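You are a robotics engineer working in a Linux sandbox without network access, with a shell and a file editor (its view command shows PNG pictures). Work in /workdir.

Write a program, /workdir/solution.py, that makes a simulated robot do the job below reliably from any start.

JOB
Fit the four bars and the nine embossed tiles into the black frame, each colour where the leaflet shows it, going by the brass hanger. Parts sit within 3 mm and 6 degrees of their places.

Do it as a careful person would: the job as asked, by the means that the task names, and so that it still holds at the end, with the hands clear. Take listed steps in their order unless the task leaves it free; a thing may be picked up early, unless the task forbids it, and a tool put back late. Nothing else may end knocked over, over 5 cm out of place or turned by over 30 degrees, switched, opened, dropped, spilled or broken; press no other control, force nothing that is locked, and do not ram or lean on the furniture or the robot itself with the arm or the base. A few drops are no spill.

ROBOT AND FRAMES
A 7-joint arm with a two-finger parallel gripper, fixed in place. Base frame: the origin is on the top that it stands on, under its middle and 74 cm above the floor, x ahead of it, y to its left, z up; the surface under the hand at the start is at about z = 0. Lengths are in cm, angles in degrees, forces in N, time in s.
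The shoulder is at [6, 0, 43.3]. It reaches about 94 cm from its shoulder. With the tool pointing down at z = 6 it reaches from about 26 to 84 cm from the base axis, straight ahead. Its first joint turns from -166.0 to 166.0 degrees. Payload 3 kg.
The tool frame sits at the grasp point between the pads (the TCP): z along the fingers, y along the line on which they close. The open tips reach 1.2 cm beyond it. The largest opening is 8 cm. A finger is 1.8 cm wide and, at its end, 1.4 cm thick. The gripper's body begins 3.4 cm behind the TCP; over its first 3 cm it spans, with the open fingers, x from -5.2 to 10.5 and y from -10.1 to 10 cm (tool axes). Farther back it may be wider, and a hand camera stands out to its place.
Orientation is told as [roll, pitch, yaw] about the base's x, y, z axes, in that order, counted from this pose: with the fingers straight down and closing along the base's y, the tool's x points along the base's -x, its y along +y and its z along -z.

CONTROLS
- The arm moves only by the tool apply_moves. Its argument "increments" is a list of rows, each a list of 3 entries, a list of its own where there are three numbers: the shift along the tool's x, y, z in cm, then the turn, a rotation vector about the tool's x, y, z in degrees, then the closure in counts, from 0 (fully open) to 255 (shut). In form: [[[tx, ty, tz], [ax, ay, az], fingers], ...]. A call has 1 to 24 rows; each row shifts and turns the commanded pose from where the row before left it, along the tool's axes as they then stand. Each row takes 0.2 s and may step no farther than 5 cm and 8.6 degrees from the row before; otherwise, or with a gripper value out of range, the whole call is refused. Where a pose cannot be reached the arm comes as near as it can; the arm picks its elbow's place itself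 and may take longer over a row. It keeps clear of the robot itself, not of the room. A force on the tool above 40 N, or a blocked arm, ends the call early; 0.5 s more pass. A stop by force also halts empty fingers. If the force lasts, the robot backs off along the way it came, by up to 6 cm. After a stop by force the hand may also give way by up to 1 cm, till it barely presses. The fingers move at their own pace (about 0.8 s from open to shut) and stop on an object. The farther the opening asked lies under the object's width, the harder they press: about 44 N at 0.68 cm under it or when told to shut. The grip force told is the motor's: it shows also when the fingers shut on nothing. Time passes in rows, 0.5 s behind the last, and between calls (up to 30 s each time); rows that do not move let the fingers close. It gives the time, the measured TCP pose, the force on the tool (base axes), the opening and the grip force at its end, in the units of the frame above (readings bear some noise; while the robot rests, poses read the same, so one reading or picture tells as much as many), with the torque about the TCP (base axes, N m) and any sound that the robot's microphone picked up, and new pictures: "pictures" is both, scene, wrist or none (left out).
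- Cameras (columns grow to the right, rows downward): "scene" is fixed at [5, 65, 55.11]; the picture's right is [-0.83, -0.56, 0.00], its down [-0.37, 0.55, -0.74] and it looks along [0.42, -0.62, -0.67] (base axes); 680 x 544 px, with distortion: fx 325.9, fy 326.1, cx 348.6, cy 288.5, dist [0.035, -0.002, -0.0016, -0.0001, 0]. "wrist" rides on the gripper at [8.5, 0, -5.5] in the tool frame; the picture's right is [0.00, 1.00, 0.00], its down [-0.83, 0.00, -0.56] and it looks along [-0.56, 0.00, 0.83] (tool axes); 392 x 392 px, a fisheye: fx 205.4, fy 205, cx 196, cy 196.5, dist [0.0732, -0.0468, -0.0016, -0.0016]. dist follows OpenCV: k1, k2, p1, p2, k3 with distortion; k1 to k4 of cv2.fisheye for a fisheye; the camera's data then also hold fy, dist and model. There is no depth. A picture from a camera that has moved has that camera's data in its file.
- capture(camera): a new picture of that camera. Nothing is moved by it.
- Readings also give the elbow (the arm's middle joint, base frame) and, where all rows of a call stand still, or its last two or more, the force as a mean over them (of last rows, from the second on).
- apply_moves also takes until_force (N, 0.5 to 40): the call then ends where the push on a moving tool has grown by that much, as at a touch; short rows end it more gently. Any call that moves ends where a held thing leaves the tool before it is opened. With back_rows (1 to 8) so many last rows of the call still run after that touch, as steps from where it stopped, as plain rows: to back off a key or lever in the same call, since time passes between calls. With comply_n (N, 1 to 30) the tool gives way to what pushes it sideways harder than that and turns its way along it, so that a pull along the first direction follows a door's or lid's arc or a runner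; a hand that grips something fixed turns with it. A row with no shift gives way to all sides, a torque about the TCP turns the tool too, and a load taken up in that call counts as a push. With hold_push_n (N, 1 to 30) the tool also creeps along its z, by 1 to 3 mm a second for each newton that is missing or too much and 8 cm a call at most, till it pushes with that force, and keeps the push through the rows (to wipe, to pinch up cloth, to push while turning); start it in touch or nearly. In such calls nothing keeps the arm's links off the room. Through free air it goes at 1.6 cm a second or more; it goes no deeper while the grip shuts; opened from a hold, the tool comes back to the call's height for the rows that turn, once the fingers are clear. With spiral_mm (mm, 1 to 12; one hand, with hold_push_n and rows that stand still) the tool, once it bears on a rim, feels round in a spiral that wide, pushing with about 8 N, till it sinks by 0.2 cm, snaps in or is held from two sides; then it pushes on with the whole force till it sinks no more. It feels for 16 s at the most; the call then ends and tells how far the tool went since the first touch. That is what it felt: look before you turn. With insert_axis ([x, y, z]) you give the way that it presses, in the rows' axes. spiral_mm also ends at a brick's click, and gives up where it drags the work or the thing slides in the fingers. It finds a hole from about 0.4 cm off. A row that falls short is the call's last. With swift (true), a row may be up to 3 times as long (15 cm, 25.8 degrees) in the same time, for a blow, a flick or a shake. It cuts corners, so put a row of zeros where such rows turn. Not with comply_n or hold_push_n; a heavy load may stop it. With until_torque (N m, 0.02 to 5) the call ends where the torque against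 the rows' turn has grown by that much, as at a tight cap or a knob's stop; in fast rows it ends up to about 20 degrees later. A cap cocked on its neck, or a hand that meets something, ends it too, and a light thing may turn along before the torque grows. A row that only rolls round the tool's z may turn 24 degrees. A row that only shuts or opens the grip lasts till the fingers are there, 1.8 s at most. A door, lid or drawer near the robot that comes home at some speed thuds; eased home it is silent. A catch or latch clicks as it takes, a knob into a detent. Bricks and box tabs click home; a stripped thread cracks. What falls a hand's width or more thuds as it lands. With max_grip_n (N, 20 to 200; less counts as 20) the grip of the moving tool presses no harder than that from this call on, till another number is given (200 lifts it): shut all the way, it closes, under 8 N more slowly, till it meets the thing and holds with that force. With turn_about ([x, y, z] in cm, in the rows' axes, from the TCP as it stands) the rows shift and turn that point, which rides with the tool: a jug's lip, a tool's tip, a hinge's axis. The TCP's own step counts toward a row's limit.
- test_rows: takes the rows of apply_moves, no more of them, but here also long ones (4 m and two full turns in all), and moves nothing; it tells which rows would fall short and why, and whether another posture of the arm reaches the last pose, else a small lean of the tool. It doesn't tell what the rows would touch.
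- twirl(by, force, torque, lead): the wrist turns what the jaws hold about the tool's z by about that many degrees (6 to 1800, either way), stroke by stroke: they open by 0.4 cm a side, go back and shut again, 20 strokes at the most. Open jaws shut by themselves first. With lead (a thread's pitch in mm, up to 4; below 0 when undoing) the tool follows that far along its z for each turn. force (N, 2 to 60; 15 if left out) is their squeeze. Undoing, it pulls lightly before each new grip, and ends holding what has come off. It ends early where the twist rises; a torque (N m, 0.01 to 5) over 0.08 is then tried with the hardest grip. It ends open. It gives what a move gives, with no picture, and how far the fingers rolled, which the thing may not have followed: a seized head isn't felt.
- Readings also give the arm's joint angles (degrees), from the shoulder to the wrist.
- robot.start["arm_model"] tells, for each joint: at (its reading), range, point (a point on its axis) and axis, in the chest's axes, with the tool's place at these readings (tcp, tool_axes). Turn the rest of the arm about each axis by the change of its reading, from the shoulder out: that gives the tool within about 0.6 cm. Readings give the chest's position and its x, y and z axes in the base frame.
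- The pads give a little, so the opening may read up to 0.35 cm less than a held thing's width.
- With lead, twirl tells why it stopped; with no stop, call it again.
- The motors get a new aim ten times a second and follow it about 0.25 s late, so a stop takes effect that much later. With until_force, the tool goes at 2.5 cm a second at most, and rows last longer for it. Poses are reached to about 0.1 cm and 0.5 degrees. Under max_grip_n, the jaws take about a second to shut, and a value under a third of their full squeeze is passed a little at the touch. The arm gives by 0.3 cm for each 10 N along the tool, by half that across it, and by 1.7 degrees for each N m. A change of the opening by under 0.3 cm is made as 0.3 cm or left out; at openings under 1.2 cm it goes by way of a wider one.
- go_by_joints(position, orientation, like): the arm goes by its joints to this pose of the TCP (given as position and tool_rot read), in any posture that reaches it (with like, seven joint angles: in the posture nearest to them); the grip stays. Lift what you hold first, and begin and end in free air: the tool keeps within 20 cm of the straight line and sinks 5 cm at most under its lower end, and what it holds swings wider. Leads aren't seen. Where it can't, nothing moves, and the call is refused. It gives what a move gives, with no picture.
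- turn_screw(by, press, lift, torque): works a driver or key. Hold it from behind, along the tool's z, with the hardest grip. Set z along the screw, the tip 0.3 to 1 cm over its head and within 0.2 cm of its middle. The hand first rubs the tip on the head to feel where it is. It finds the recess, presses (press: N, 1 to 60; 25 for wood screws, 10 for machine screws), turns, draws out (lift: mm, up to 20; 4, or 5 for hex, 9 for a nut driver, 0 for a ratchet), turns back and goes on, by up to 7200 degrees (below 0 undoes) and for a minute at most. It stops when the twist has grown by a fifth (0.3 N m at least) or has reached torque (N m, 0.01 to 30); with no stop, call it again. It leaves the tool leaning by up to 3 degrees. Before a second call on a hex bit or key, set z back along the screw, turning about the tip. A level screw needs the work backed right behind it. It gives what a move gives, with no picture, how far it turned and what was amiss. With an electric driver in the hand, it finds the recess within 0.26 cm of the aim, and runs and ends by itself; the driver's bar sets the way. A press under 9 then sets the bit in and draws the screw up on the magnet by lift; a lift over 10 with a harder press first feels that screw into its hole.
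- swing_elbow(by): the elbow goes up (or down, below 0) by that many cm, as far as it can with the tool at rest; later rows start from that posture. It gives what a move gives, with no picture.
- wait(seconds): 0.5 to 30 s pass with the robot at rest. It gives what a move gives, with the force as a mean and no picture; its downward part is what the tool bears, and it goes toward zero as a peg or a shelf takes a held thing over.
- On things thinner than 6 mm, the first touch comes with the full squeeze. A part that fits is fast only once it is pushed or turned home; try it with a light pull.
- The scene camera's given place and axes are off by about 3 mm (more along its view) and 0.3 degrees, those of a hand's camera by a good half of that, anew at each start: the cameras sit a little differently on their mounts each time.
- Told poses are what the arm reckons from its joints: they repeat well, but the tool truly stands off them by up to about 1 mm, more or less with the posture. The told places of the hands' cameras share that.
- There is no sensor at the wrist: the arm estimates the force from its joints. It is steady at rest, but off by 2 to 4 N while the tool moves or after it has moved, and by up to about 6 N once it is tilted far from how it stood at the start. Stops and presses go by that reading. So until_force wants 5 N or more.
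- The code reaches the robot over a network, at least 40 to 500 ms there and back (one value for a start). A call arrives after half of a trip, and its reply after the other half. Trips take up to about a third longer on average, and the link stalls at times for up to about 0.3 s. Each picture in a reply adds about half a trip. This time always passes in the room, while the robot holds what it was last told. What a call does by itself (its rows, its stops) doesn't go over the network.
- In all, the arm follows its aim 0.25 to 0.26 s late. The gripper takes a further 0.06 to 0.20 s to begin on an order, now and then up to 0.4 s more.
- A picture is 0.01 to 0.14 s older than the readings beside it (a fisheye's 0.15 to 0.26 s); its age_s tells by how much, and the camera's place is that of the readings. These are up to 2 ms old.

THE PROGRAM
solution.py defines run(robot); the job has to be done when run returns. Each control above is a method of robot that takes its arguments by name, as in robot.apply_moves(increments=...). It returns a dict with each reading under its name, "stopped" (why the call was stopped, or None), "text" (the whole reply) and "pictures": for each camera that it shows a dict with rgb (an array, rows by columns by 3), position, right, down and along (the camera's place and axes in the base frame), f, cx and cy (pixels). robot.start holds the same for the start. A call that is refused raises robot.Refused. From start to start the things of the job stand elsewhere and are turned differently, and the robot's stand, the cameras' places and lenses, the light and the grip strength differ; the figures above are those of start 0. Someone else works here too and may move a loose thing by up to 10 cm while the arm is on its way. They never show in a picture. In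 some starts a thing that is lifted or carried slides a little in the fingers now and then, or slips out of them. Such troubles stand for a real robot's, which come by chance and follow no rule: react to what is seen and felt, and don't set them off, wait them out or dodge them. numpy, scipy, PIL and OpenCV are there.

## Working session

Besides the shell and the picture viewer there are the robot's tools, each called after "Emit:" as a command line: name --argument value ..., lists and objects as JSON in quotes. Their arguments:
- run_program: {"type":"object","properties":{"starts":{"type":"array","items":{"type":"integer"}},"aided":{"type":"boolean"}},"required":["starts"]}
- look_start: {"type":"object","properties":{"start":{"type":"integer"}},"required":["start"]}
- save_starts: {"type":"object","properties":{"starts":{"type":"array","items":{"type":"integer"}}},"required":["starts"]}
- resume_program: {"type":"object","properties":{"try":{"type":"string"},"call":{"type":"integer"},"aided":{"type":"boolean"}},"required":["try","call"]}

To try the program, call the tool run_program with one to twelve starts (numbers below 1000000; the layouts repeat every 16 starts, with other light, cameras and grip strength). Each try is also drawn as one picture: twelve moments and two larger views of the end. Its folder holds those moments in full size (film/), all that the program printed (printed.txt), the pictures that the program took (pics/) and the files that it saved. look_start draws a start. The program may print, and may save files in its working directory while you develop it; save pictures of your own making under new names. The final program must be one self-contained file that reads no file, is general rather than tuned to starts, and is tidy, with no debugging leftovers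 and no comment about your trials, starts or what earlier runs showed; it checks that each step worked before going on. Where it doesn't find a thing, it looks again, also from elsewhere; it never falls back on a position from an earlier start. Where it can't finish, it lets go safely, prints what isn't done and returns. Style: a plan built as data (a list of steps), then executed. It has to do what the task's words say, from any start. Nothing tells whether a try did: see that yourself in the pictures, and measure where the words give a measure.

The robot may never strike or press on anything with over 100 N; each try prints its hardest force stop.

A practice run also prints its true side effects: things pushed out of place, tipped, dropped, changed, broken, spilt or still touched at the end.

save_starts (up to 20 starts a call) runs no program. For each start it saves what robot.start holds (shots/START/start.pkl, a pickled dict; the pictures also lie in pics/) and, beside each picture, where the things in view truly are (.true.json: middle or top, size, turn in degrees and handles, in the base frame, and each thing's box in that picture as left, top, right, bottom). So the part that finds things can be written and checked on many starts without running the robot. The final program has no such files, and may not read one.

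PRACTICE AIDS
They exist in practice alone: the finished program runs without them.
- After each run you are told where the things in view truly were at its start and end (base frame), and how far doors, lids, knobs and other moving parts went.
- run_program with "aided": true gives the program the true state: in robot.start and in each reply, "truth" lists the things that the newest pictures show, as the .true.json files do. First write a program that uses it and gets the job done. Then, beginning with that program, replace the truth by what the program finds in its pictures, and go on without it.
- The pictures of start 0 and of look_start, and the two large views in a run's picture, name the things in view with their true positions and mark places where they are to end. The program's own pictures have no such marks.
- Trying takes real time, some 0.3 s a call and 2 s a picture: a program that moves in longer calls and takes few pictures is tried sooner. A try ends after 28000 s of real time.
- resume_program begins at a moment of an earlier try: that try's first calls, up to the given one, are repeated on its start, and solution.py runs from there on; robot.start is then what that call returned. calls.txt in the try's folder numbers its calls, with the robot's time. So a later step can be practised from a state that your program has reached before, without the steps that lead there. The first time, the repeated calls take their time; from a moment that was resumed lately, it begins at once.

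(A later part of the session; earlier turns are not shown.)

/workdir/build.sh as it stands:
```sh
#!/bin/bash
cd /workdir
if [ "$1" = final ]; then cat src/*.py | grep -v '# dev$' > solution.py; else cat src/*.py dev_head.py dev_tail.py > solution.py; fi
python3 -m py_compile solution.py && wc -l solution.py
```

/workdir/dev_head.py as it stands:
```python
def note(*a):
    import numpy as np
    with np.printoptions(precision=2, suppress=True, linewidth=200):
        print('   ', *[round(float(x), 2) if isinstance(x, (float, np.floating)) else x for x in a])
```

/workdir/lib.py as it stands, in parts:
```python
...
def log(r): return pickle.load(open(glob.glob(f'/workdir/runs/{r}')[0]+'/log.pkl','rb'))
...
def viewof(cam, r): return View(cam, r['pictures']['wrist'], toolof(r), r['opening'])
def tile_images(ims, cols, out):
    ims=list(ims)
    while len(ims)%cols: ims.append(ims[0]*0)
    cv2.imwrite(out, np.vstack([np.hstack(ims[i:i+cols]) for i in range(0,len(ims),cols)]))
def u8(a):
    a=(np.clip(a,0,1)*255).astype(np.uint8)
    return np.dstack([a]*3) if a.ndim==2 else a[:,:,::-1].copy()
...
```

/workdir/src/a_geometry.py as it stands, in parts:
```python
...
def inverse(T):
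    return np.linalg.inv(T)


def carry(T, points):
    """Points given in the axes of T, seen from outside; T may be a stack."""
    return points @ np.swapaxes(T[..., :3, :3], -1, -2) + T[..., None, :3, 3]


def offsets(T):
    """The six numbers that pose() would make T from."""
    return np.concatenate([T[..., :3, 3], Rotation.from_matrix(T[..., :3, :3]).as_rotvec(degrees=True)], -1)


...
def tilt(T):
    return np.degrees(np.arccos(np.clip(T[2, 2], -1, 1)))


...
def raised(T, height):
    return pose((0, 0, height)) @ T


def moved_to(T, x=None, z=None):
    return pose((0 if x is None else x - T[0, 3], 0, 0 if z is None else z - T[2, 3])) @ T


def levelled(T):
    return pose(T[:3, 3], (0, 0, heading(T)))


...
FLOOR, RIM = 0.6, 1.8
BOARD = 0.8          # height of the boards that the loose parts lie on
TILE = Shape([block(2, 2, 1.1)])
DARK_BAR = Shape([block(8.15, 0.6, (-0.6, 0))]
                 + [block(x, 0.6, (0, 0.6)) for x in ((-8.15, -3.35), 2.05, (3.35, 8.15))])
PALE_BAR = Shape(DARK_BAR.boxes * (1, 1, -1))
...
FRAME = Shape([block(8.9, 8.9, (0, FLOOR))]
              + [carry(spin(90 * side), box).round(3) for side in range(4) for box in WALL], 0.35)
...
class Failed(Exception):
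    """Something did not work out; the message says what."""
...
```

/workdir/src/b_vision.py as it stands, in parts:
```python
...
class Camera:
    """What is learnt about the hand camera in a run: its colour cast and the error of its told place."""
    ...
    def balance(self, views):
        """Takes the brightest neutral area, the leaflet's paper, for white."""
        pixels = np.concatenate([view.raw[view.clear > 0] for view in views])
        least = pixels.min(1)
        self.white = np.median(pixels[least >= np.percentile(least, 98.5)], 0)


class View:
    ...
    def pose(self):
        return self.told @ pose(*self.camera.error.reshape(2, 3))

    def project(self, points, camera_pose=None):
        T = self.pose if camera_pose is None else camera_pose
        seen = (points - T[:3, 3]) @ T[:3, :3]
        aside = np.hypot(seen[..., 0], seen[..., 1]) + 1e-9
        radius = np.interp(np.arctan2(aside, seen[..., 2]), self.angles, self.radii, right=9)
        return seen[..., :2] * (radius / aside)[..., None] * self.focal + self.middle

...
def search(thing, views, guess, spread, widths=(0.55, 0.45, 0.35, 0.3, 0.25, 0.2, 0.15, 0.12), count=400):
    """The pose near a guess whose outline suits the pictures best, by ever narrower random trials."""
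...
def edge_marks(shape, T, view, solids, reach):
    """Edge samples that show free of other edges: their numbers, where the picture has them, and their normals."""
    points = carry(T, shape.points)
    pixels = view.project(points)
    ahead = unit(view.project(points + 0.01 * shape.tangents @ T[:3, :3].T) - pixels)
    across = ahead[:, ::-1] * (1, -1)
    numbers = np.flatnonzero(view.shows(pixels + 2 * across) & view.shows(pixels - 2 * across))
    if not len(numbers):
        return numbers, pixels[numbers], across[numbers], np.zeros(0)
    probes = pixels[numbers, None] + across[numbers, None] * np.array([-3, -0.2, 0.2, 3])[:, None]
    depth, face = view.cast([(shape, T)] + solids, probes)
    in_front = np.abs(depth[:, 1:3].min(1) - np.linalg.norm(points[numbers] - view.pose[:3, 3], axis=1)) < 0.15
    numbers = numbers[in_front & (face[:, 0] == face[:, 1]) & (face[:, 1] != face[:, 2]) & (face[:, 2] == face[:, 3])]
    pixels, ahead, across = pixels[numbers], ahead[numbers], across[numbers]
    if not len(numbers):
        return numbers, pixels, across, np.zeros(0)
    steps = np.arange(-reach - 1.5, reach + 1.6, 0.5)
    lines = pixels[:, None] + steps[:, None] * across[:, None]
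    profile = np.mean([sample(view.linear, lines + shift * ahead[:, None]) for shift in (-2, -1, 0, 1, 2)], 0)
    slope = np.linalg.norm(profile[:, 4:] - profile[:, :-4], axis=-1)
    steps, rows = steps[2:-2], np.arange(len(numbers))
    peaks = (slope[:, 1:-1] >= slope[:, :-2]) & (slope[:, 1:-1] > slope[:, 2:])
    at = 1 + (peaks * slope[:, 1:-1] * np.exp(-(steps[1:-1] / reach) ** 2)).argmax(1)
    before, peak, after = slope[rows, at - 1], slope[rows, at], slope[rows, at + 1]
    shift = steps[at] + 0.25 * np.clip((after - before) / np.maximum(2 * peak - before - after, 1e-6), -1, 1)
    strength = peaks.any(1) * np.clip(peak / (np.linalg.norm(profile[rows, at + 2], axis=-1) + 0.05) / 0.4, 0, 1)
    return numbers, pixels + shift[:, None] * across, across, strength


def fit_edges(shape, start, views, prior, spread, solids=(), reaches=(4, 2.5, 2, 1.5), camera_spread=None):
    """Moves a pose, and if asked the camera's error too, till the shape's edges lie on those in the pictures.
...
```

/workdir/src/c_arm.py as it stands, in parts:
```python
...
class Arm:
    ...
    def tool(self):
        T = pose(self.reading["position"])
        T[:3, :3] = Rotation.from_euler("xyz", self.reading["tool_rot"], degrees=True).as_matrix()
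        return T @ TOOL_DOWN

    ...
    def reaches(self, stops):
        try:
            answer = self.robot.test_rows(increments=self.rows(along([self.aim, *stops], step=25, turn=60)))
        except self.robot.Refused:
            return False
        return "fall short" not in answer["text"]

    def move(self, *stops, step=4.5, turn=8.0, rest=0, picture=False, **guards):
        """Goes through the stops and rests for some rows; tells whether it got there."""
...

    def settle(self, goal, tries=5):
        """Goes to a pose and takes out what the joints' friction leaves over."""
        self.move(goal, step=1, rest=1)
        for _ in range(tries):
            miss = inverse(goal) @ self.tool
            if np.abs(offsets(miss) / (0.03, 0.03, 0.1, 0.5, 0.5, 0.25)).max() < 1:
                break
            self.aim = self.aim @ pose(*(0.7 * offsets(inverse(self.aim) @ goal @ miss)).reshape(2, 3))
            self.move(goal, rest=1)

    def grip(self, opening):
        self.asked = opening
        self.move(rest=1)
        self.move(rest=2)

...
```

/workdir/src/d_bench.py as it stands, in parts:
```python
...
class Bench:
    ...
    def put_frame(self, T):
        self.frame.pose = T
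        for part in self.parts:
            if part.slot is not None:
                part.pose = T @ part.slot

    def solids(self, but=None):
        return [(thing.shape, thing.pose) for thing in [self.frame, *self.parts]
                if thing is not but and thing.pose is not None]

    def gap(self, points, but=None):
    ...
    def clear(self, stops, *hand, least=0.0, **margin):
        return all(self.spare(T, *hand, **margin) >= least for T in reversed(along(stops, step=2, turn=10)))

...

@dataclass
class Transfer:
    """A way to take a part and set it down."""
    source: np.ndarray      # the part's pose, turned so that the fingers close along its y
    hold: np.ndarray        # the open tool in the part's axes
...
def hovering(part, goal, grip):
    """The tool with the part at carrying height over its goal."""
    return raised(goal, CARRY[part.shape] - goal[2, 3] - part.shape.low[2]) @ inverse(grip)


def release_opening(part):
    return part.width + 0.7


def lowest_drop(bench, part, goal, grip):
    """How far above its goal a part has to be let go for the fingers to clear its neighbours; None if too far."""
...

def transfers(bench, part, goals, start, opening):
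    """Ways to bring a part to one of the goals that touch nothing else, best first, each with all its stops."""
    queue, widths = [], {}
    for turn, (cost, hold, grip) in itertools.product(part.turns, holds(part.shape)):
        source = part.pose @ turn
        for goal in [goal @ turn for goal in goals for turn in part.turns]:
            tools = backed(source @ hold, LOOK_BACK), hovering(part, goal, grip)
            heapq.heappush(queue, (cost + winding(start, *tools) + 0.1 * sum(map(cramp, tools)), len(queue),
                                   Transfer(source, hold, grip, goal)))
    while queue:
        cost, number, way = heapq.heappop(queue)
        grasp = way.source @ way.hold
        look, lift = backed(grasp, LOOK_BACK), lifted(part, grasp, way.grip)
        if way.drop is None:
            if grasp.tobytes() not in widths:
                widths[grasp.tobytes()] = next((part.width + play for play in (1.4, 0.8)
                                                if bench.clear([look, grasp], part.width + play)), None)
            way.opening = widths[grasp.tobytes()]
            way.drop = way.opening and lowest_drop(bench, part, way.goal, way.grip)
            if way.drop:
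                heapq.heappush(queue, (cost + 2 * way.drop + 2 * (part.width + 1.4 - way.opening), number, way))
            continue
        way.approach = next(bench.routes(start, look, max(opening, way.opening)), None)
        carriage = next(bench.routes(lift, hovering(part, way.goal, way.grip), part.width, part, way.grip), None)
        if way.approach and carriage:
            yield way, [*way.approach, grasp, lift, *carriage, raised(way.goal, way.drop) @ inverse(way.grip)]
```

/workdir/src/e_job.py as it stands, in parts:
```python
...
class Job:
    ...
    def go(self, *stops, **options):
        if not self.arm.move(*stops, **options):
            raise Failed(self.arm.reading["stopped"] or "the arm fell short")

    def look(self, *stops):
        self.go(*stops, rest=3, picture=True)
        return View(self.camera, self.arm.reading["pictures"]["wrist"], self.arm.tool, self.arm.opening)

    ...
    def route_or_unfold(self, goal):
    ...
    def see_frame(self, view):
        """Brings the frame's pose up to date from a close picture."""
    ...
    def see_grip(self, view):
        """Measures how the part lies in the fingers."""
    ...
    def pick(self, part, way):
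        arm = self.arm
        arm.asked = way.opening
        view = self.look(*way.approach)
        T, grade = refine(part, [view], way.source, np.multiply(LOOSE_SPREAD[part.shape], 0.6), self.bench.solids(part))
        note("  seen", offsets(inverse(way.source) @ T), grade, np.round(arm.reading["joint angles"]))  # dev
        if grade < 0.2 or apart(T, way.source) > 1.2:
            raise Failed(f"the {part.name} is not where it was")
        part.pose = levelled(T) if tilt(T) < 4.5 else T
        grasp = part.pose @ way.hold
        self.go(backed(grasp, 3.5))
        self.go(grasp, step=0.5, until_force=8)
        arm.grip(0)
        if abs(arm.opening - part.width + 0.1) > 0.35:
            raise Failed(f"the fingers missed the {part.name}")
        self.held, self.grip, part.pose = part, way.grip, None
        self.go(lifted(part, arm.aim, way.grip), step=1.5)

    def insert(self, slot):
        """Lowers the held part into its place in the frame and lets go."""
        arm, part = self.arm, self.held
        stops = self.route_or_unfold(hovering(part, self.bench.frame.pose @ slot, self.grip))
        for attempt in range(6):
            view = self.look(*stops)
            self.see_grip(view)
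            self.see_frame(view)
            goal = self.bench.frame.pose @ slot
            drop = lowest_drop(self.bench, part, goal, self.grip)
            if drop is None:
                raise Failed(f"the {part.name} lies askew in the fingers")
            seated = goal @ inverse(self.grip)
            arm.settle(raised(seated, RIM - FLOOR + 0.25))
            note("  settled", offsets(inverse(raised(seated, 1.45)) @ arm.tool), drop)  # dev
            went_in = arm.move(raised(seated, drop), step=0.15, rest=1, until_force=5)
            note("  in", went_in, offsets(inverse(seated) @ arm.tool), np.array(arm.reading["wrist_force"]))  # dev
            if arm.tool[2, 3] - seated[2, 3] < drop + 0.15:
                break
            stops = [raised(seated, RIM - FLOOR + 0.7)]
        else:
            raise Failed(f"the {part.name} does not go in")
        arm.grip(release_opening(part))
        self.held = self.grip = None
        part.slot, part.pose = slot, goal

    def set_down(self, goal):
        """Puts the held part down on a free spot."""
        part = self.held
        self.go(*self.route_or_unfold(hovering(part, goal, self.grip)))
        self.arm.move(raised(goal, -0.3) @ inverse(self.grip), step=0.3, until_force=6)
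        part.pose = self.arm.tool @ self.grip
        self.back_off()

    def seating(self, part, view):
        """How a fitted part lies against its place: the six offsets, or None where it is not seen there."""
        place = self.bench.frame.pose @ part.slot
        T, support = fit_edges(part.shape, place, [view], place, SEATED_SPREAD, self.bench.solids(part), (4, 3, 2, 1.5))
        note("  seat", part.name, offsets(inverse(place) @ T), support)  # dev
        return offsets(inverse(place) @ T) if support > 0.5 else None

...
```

```bash
cd /workdir; export OMP_NUM_THREADS=1; cat >> lib.py <<'E'
import re
def setup(run):
    L=log(run); txt=open(glob.glob(f'/workdir/runs/{run}')[0]+'/notes.txt').read()
    m=re.search(r'frame \d \[(.*?)\] \S+ \[(.*?)\]',txt); f=np.array(m[1].split(),float)
    cam=Camera(); pics=[i for i,(n,kw,r) in enumerate(L) if i and isinstance(r,dict) and r.get('pictures')]
    vs=[viewof(cam,L[i][2]) for i in pics[:4]]; cam.balance(vs); cam.error=np.array(m[2].split(),float)
    return L,cam,pose(f[:3],f[3:]),pics
def tpose(t): return pose(t['centre'],(0,0,t['yaw']))
E
cat > t10.py <<'E'
from lib import *
L,cam,F,pics=setup('010_start0'); ims=[]
for i,kind,shape in [(18,'dark',DARK_BAR),(37,'dark',DARK_BAR),(25,'dark',DARK_BAR),(44,'dark',DARK_BAR),(84,'pale',PALE_BAR),(91,'pale',PALE_BAR)]:
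    v=viewof(cam,L[i][2]); t=min([t for t in L[i][2]['truth'] if t['name']==kind+' bar'],key=lambda t:np.linalg.norm(t['centre']-v.tool[:3,3]))
    G=tpose(t); 
    T,sup=fit_edges(shape,G,[v],G,(.5,.3,.3,1,3,2),[(FRAME,F)],(4,3,2,1.5))
    n,f,a,st=edge_marks(shape,T,v,[(FRAME,F)],1.5); p=v.project(carry(T,shape.points[n])); m=((f-p)*a).sum(1)
    print(i,t['centre'],offsets(inverse(G)@T),round(sup,2),len(n),(abs(shape.tangents[n,1])>.5).sum())
    im=cv2.resize(u8(v.raw**.7),None,fx=3,fy=3,interpolation=cv2.INTER_CUBIC)
    for pp,aa,mm,ss in zip(p,a,m,st):
        q=(pp+.5)*3; cv2.line(im,tuple(q.astype(int)),tuple((q+aa*mm*15).astype(int)),(0,255,0) if ss>.5 else (255,0,255),1)
    ims.append(im[150:1050,470:730][::-1,::-1])
tile_images(ims,6,'v/a.png')
E
python3 t10.py
```

```text
18 [20.9, 40.7, 1.4] [ 0.08  0.07  0.24  0.19 -0.89 -0.26] 0.89 155 25
37 [30.2, 50.1, 1.4] [ 0.11  0.01  0.18 -0.06 -0.6  -0.4 ] 0.91 155 25
25 [33.2, 17.9, 3.5] [-0.06 -0.02  0.06  0.32  0.39 -0.43] 0.81 85 28
44 [27.8, 17.9, 3.3] [ 0.04  0.03  0.18  0.1   0.38 -0.07] 0.83 67 18
84 [25.2, 45.9, 1.4] [-0.03 -0.05 -0.04  0.04 -0.68  0.11] 0.96 135 5
91 [30.3, 20.5, 3.7] [ 0.02  0.02  0.04 -0.17 -0.05  0.23] 0.89 57 5
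```

View /workdir/v/a.png

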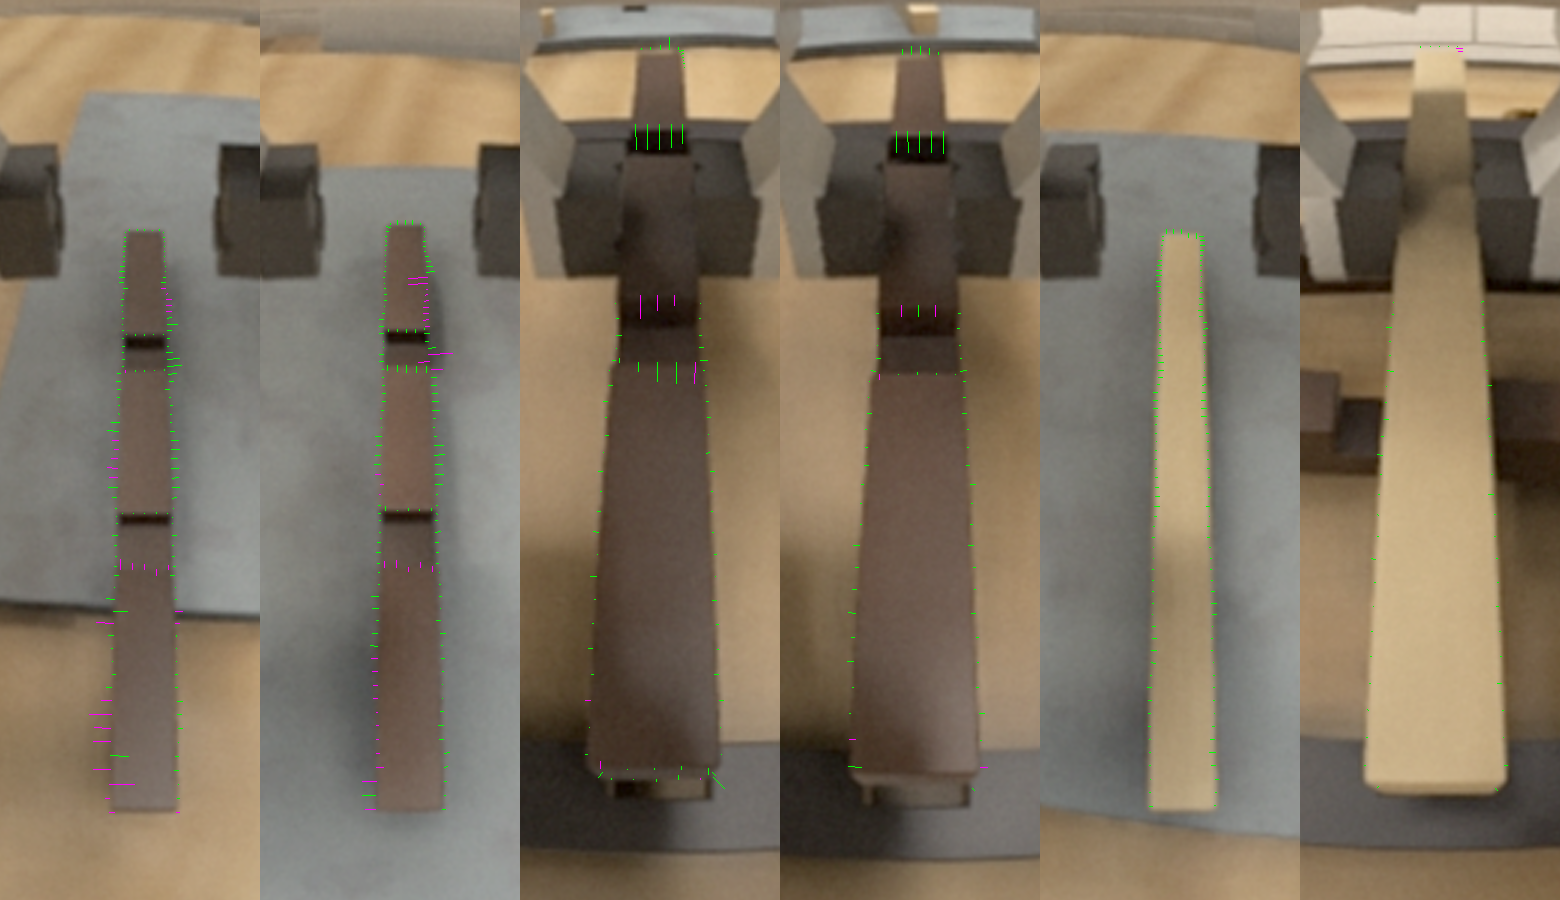

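```bash
cd /workdir; export OMP_NUM_THREADS=1; python3 - <<'E'
s=open('src/b_vision.py').read()
old=s[s.index("    numbers = numbers[in_front & (face"):s.index("    pixels, ahead, across = pixels[numbers]")]
s=s.replace(old,'''    own = np.round(face / 10000) == 1
    face = np.where((own[:, 1] != own[:, 2])[:, None] & own, 0, face)
    numbers = numbers[in_front & (face[:, 0] == face[:, 1]) & (face[:, 1] != face[:, 2]) & (face[:, 2] == face[:, 3])]
''')
s=s.replace("np.array([-3, -0.2, 0.2, 3])","np.array([-3, -0.05, 0.05, 3])")
s=s.replace('''    in_front = np.abs(depth[:, 1:3].min(1) - np.linalg.norm(points[numbers] - view.pose[:3, 3], axis=1)) < 0.15''','''    in_front = np.abs(depth[:, 1:3].min(1) - np.linalg.norm(points[numbers] - view.pose[:3, 3], axis=1)) < 0.4''')
open('src/b_vision.py','w').write(s)

s=open('src/c_arm.py').read()
a=s.index('    def settle'); b=s.index('    def grip')
s=s[:a]+s[b:]
open('src/c_arm.py','w').write(s)

s=open('src/d_bench.py').read()
s=s.replace('''def transfers(''','''def entry(part, goal, corner):
    """Poses that dip one corner of a part into its place, slide it against the two walls there and level it."""
    roll, pitch = (5, 5) if part.shape is TILE else (14, 1.6)
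    x, y = corner
    pivot = part.shape.high * (x, y, -1)
    return [goal @ pose(pivot + (x * ahead, y * aside, RIM - FLOOR - depth), (-y * roll * rolled, x * pitch * pitched, 0))
            @ pose(-pivot) for ahead, aside, depth, rolled, pitched in ENTRY]


def transfers(''')
s=s.replace('''

@dataclass
class Transfer''','''ENTRY = [(-0.18, -0.18, -0.3, 1, 1),     # shifts towards the corner, depth, shares of the roll and of the pitch
         (-0.18, -0.18, 0.21, 1, 1),
         (0.14, -0.18, 0.21, 1, 1),
         (0.19, -0.18, 0.21, 1, 0),
         (0.19, 0.16, 0.21, 1, 0),
         (0.19, 0.24, 0.3, 0, 0)]


@dataclass
class Transfer''')
open('src/d_bench.py','w').write(s)

s=open('src/e_job.py').read()
a=s.index('    def insert'); b=s.index('    def set_down')
s=s[:a]+'''    def insert(self, slot):
        """Eases the held part into its place in the frame and lets go."""
        arm, part, bench = self.arm, self.held, self.bench
        aside = pose((2.2 if part.shape is DARK_BAR else 0, 0, 0))      # so that its end shows against the floor
        for attempt in range(5):
            view = self.look(*self.route_or_unfold(hovering(part, bench.frame.pose @ slot @ aside, self.grip)))
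            self.see_grip(view)
            self.see_frame(view)
            goal = bench.frame.pose @ slot
            drop = lowest_drop(bench, part, goal, self.grip)
            if drop is None:
                raise Failed(f"the {part.name} lies askew in the fingers")
            if self.ease_in(goal, drop, attempt):
                arm.grip(release_opening(part))
                self.held = self.grip = None
                part.slot, part.pose = slot, goal
                return
            self.go(raised(arm.aim, 1.5), step=0.7)
        raise Failed(f"the {part.name} does not go in")

    def ease_in(self, goal, drop, attempt):
        """One try to get the held part down to where it is let go; each try leads with another corner."""
        arm, part = self.arm, self.held
        push = np.array([1, 1]) * (-1 if part.shape is TILE else 1)
        corners = sorted(itertools.product((1, -1), repeat=2), key=lambda corner: -push @ goal[:2, :2] @ corner)
        for corner in corners[attempt // 2:] + corners[:attempt // 2]:
            stops = [T @ inverse(self.grip) for T in entry(part, goal, corner)]
            stops = [moved_to(stops[0], z=arm.aim[2, 3] + 0.2), *stops]
            if self.bench.clear([arm.aim, *stops], part.width, part, margin=0.05) and arm.reaches(stops):
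                break
        else:
            stops = [raised(goal, RIM - FLOOR + height) @ inverse(self.grip) for height in (1, 0.3)]
        self.go(*stops[:2], step=1)
        for stop in stops[2:]:
            ok = arm.move(stop, step=0.15, turn=3, until_force=12)  # dev
            note("    e", ok, offsets(inverse(stop) @ arm.tool), np.array(arm.reading["wrist_force"]), np.array(arm.reading["moment"]))  # dev
            if not ok:  # dev
                return False
        bottom = moved_to(stops[-1], z=(raised(goal, drop) @ inverse(self.grip))[2, 3])
        for sway in (0, 1):
            if sway:
                arm.move(*[raised(arm.aim, -0.12) @ pose((x, 0, 0)) for x in (0, -0.12, 0.12, -0.2, 0.2, 0)], step=0.05)
            went_in = arm.move(bottom, step=0.15, until_force=5)
            left = arm.tool[2, 3] - bottom[2, 3]
            note("  in", corner, went_in, drop, left, np.array(arm.reading["wrist_force"]))  # dev
            if left < (0.15 if part.shape is TILE else 0.3):
                return True
        return False

'''+s[b:]
s=s.replace('''        part.pose = levelled(T) if tilt(T) < 4.5 else T
''','''        part.pose = T
        for level in part.shape.high[2] + np.array([0, BOARD]):
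            if tilt(T) < (4.5 if part.shape is TILE else 2) and abs(T[2, 3] - level) < 0.3:
                flat = moved_to(levelled(T), z=level)
                part.pose, _ = fit_edges(part.shape, flat, [view], flat, (1, 1, 0.01, 0.01, 0.01, 3), self.bench.solids(part))
''')
open('src/e_job.py','w').write(s)
E
python3 t10.py; ./build.sh
```

```text
18 [20.9, 40.7, 1.4] [-0.08  0.08  0.02  0.16  0.07 -0.18] 0.87 168 30
37 [30.2, 50.1, 1.4] [ 0.    0.01  0.02 -0.12  0.08 -0.33] 0.9 169 30
25 [33.2, 17.9, 3.5] [-0.06 -0.02  0.06  0.31  0.4  -0.44] 0.83 90 28
44 [27.8, 17.9, 3.3] [-0.02  0.02  0.14  0.06  0.59 -0.  ] 0.79 77 23
84 [25.2, 45.9, 1.4] [ 0.09 -0.05 -0.06 -0.   -0.19  0.11] 0.97 148 10
91 [30.3, 20.5, 3.7] [ 0.02  0.02  0.04 -0.21 -0.04  0.23] 0.9 63 5
1150 solution.py
```

Emit:
run_program --starts '[0]' --aided true

```text
start 0: the program ran to its end; ended at 496 s after 303 calls; force stops 0; side effects: tile silver is still touched; picture: runs/011_start0/film.png
truly, at the start (base frame, cm): tile frame middle [31.1, 17.7, 0.9], turned -88.0 degrees; dark bar middle [20.9, 40.7, 1.4], turned -80.0 degrees; dark bar middle [30.2, 50.1, 1.4], turned -83.0 degrees; pale bar middle [25.2, 45.9, 1.4], turned 104.0 degrees; pale bar middle [40.8, 47.2, 1.4], turned 114.0 degrees; purple embossed tile middle [33.0, -6.9, 1.9], turned -56.0 degrees; orange embossed tile middle [42.0, -14.3, 1.9], turned 14.0 degrees; teal embossed tile middle [21.1, -6.0, 1.9], turned -88.0 degrees; green embossed tile middle [21.4, -13.6, 1.9], turned -88.0 degrees; silver embossed tile middle [37.5, 3.6, 1.9], turned -177.0 degrees; pink embossed tile middle [20.9, 1.6, 1.9], turned -88.0 degrees; red embossed tile middle [40.5, -5.4, 1.9], turned 147.0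 degrees; blue embossed tile middle [28.5, 1.8, 1.9], turned -88.0 degrees; yellow embossed tile middle [31.4, -20.2, 1.8], turned -121.0 degrees; inked tile board middle [29.7, -6.7, 0.4], turned -88.0 degrees; tile panel leaflet middle [57.6, 20.2, 13.3], turned -87.0 degrees
truly, at the end (base frame, cm): tile frame middle [31.6, 17.9, 0.9], turned -89.0 degrees; dark bar middle [33.6, 17.9, 1.2], turned -89.0 degrees; dark bar middle [28.2, 17.8, 1.2], turned -89.0 degrees; pale bar middle [30.9, 20.5, 1.2], turned 1.0 degrees; pale bar middle [31.0, 15.1, 1.2], turned 1.0 degrees; purple embossed tile middle [33.0, -6.9, 1.9], turned -56.0 degrees; orange embossed tile middle [42.0, -14.3, 1.9], turned 14.0 degrees; teal embossed tile middle [21.1, -6.0, 1.9], turned -88.0 degrees; green embossed tile middle [30.8, 23.2, 1.7], turned -90.0 degrees; silver embossed tile middle [31.0, 17.8, 5.1], turned -179.0 degrees; pink embossed tile middle [20.9, 1.6, 1.9], turned -88.0 degrees; red embossed tile middle [36.2, 23.3, 1.7], turned -179.0 degrees; yellow embossed tile middle [36.3, 12.6, 1.7], turned -89.0 degrees; inked tile board middle [29.7, -6.7, 0.4], turned -88.0 degrees; tile panel leaflet middle [57.6, 20.2, 13.3], turned -87.0 degrees; frame bar board middle [28.6, 50.9, 0.4], turned -83.0 degrees
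 256 FAILED pink the arm fell short
 270 FAILED pink the arm fell short
 284 FAILED pink the arm fell short
 303 FAILED silver the silver tile lies askew in the fingers
```

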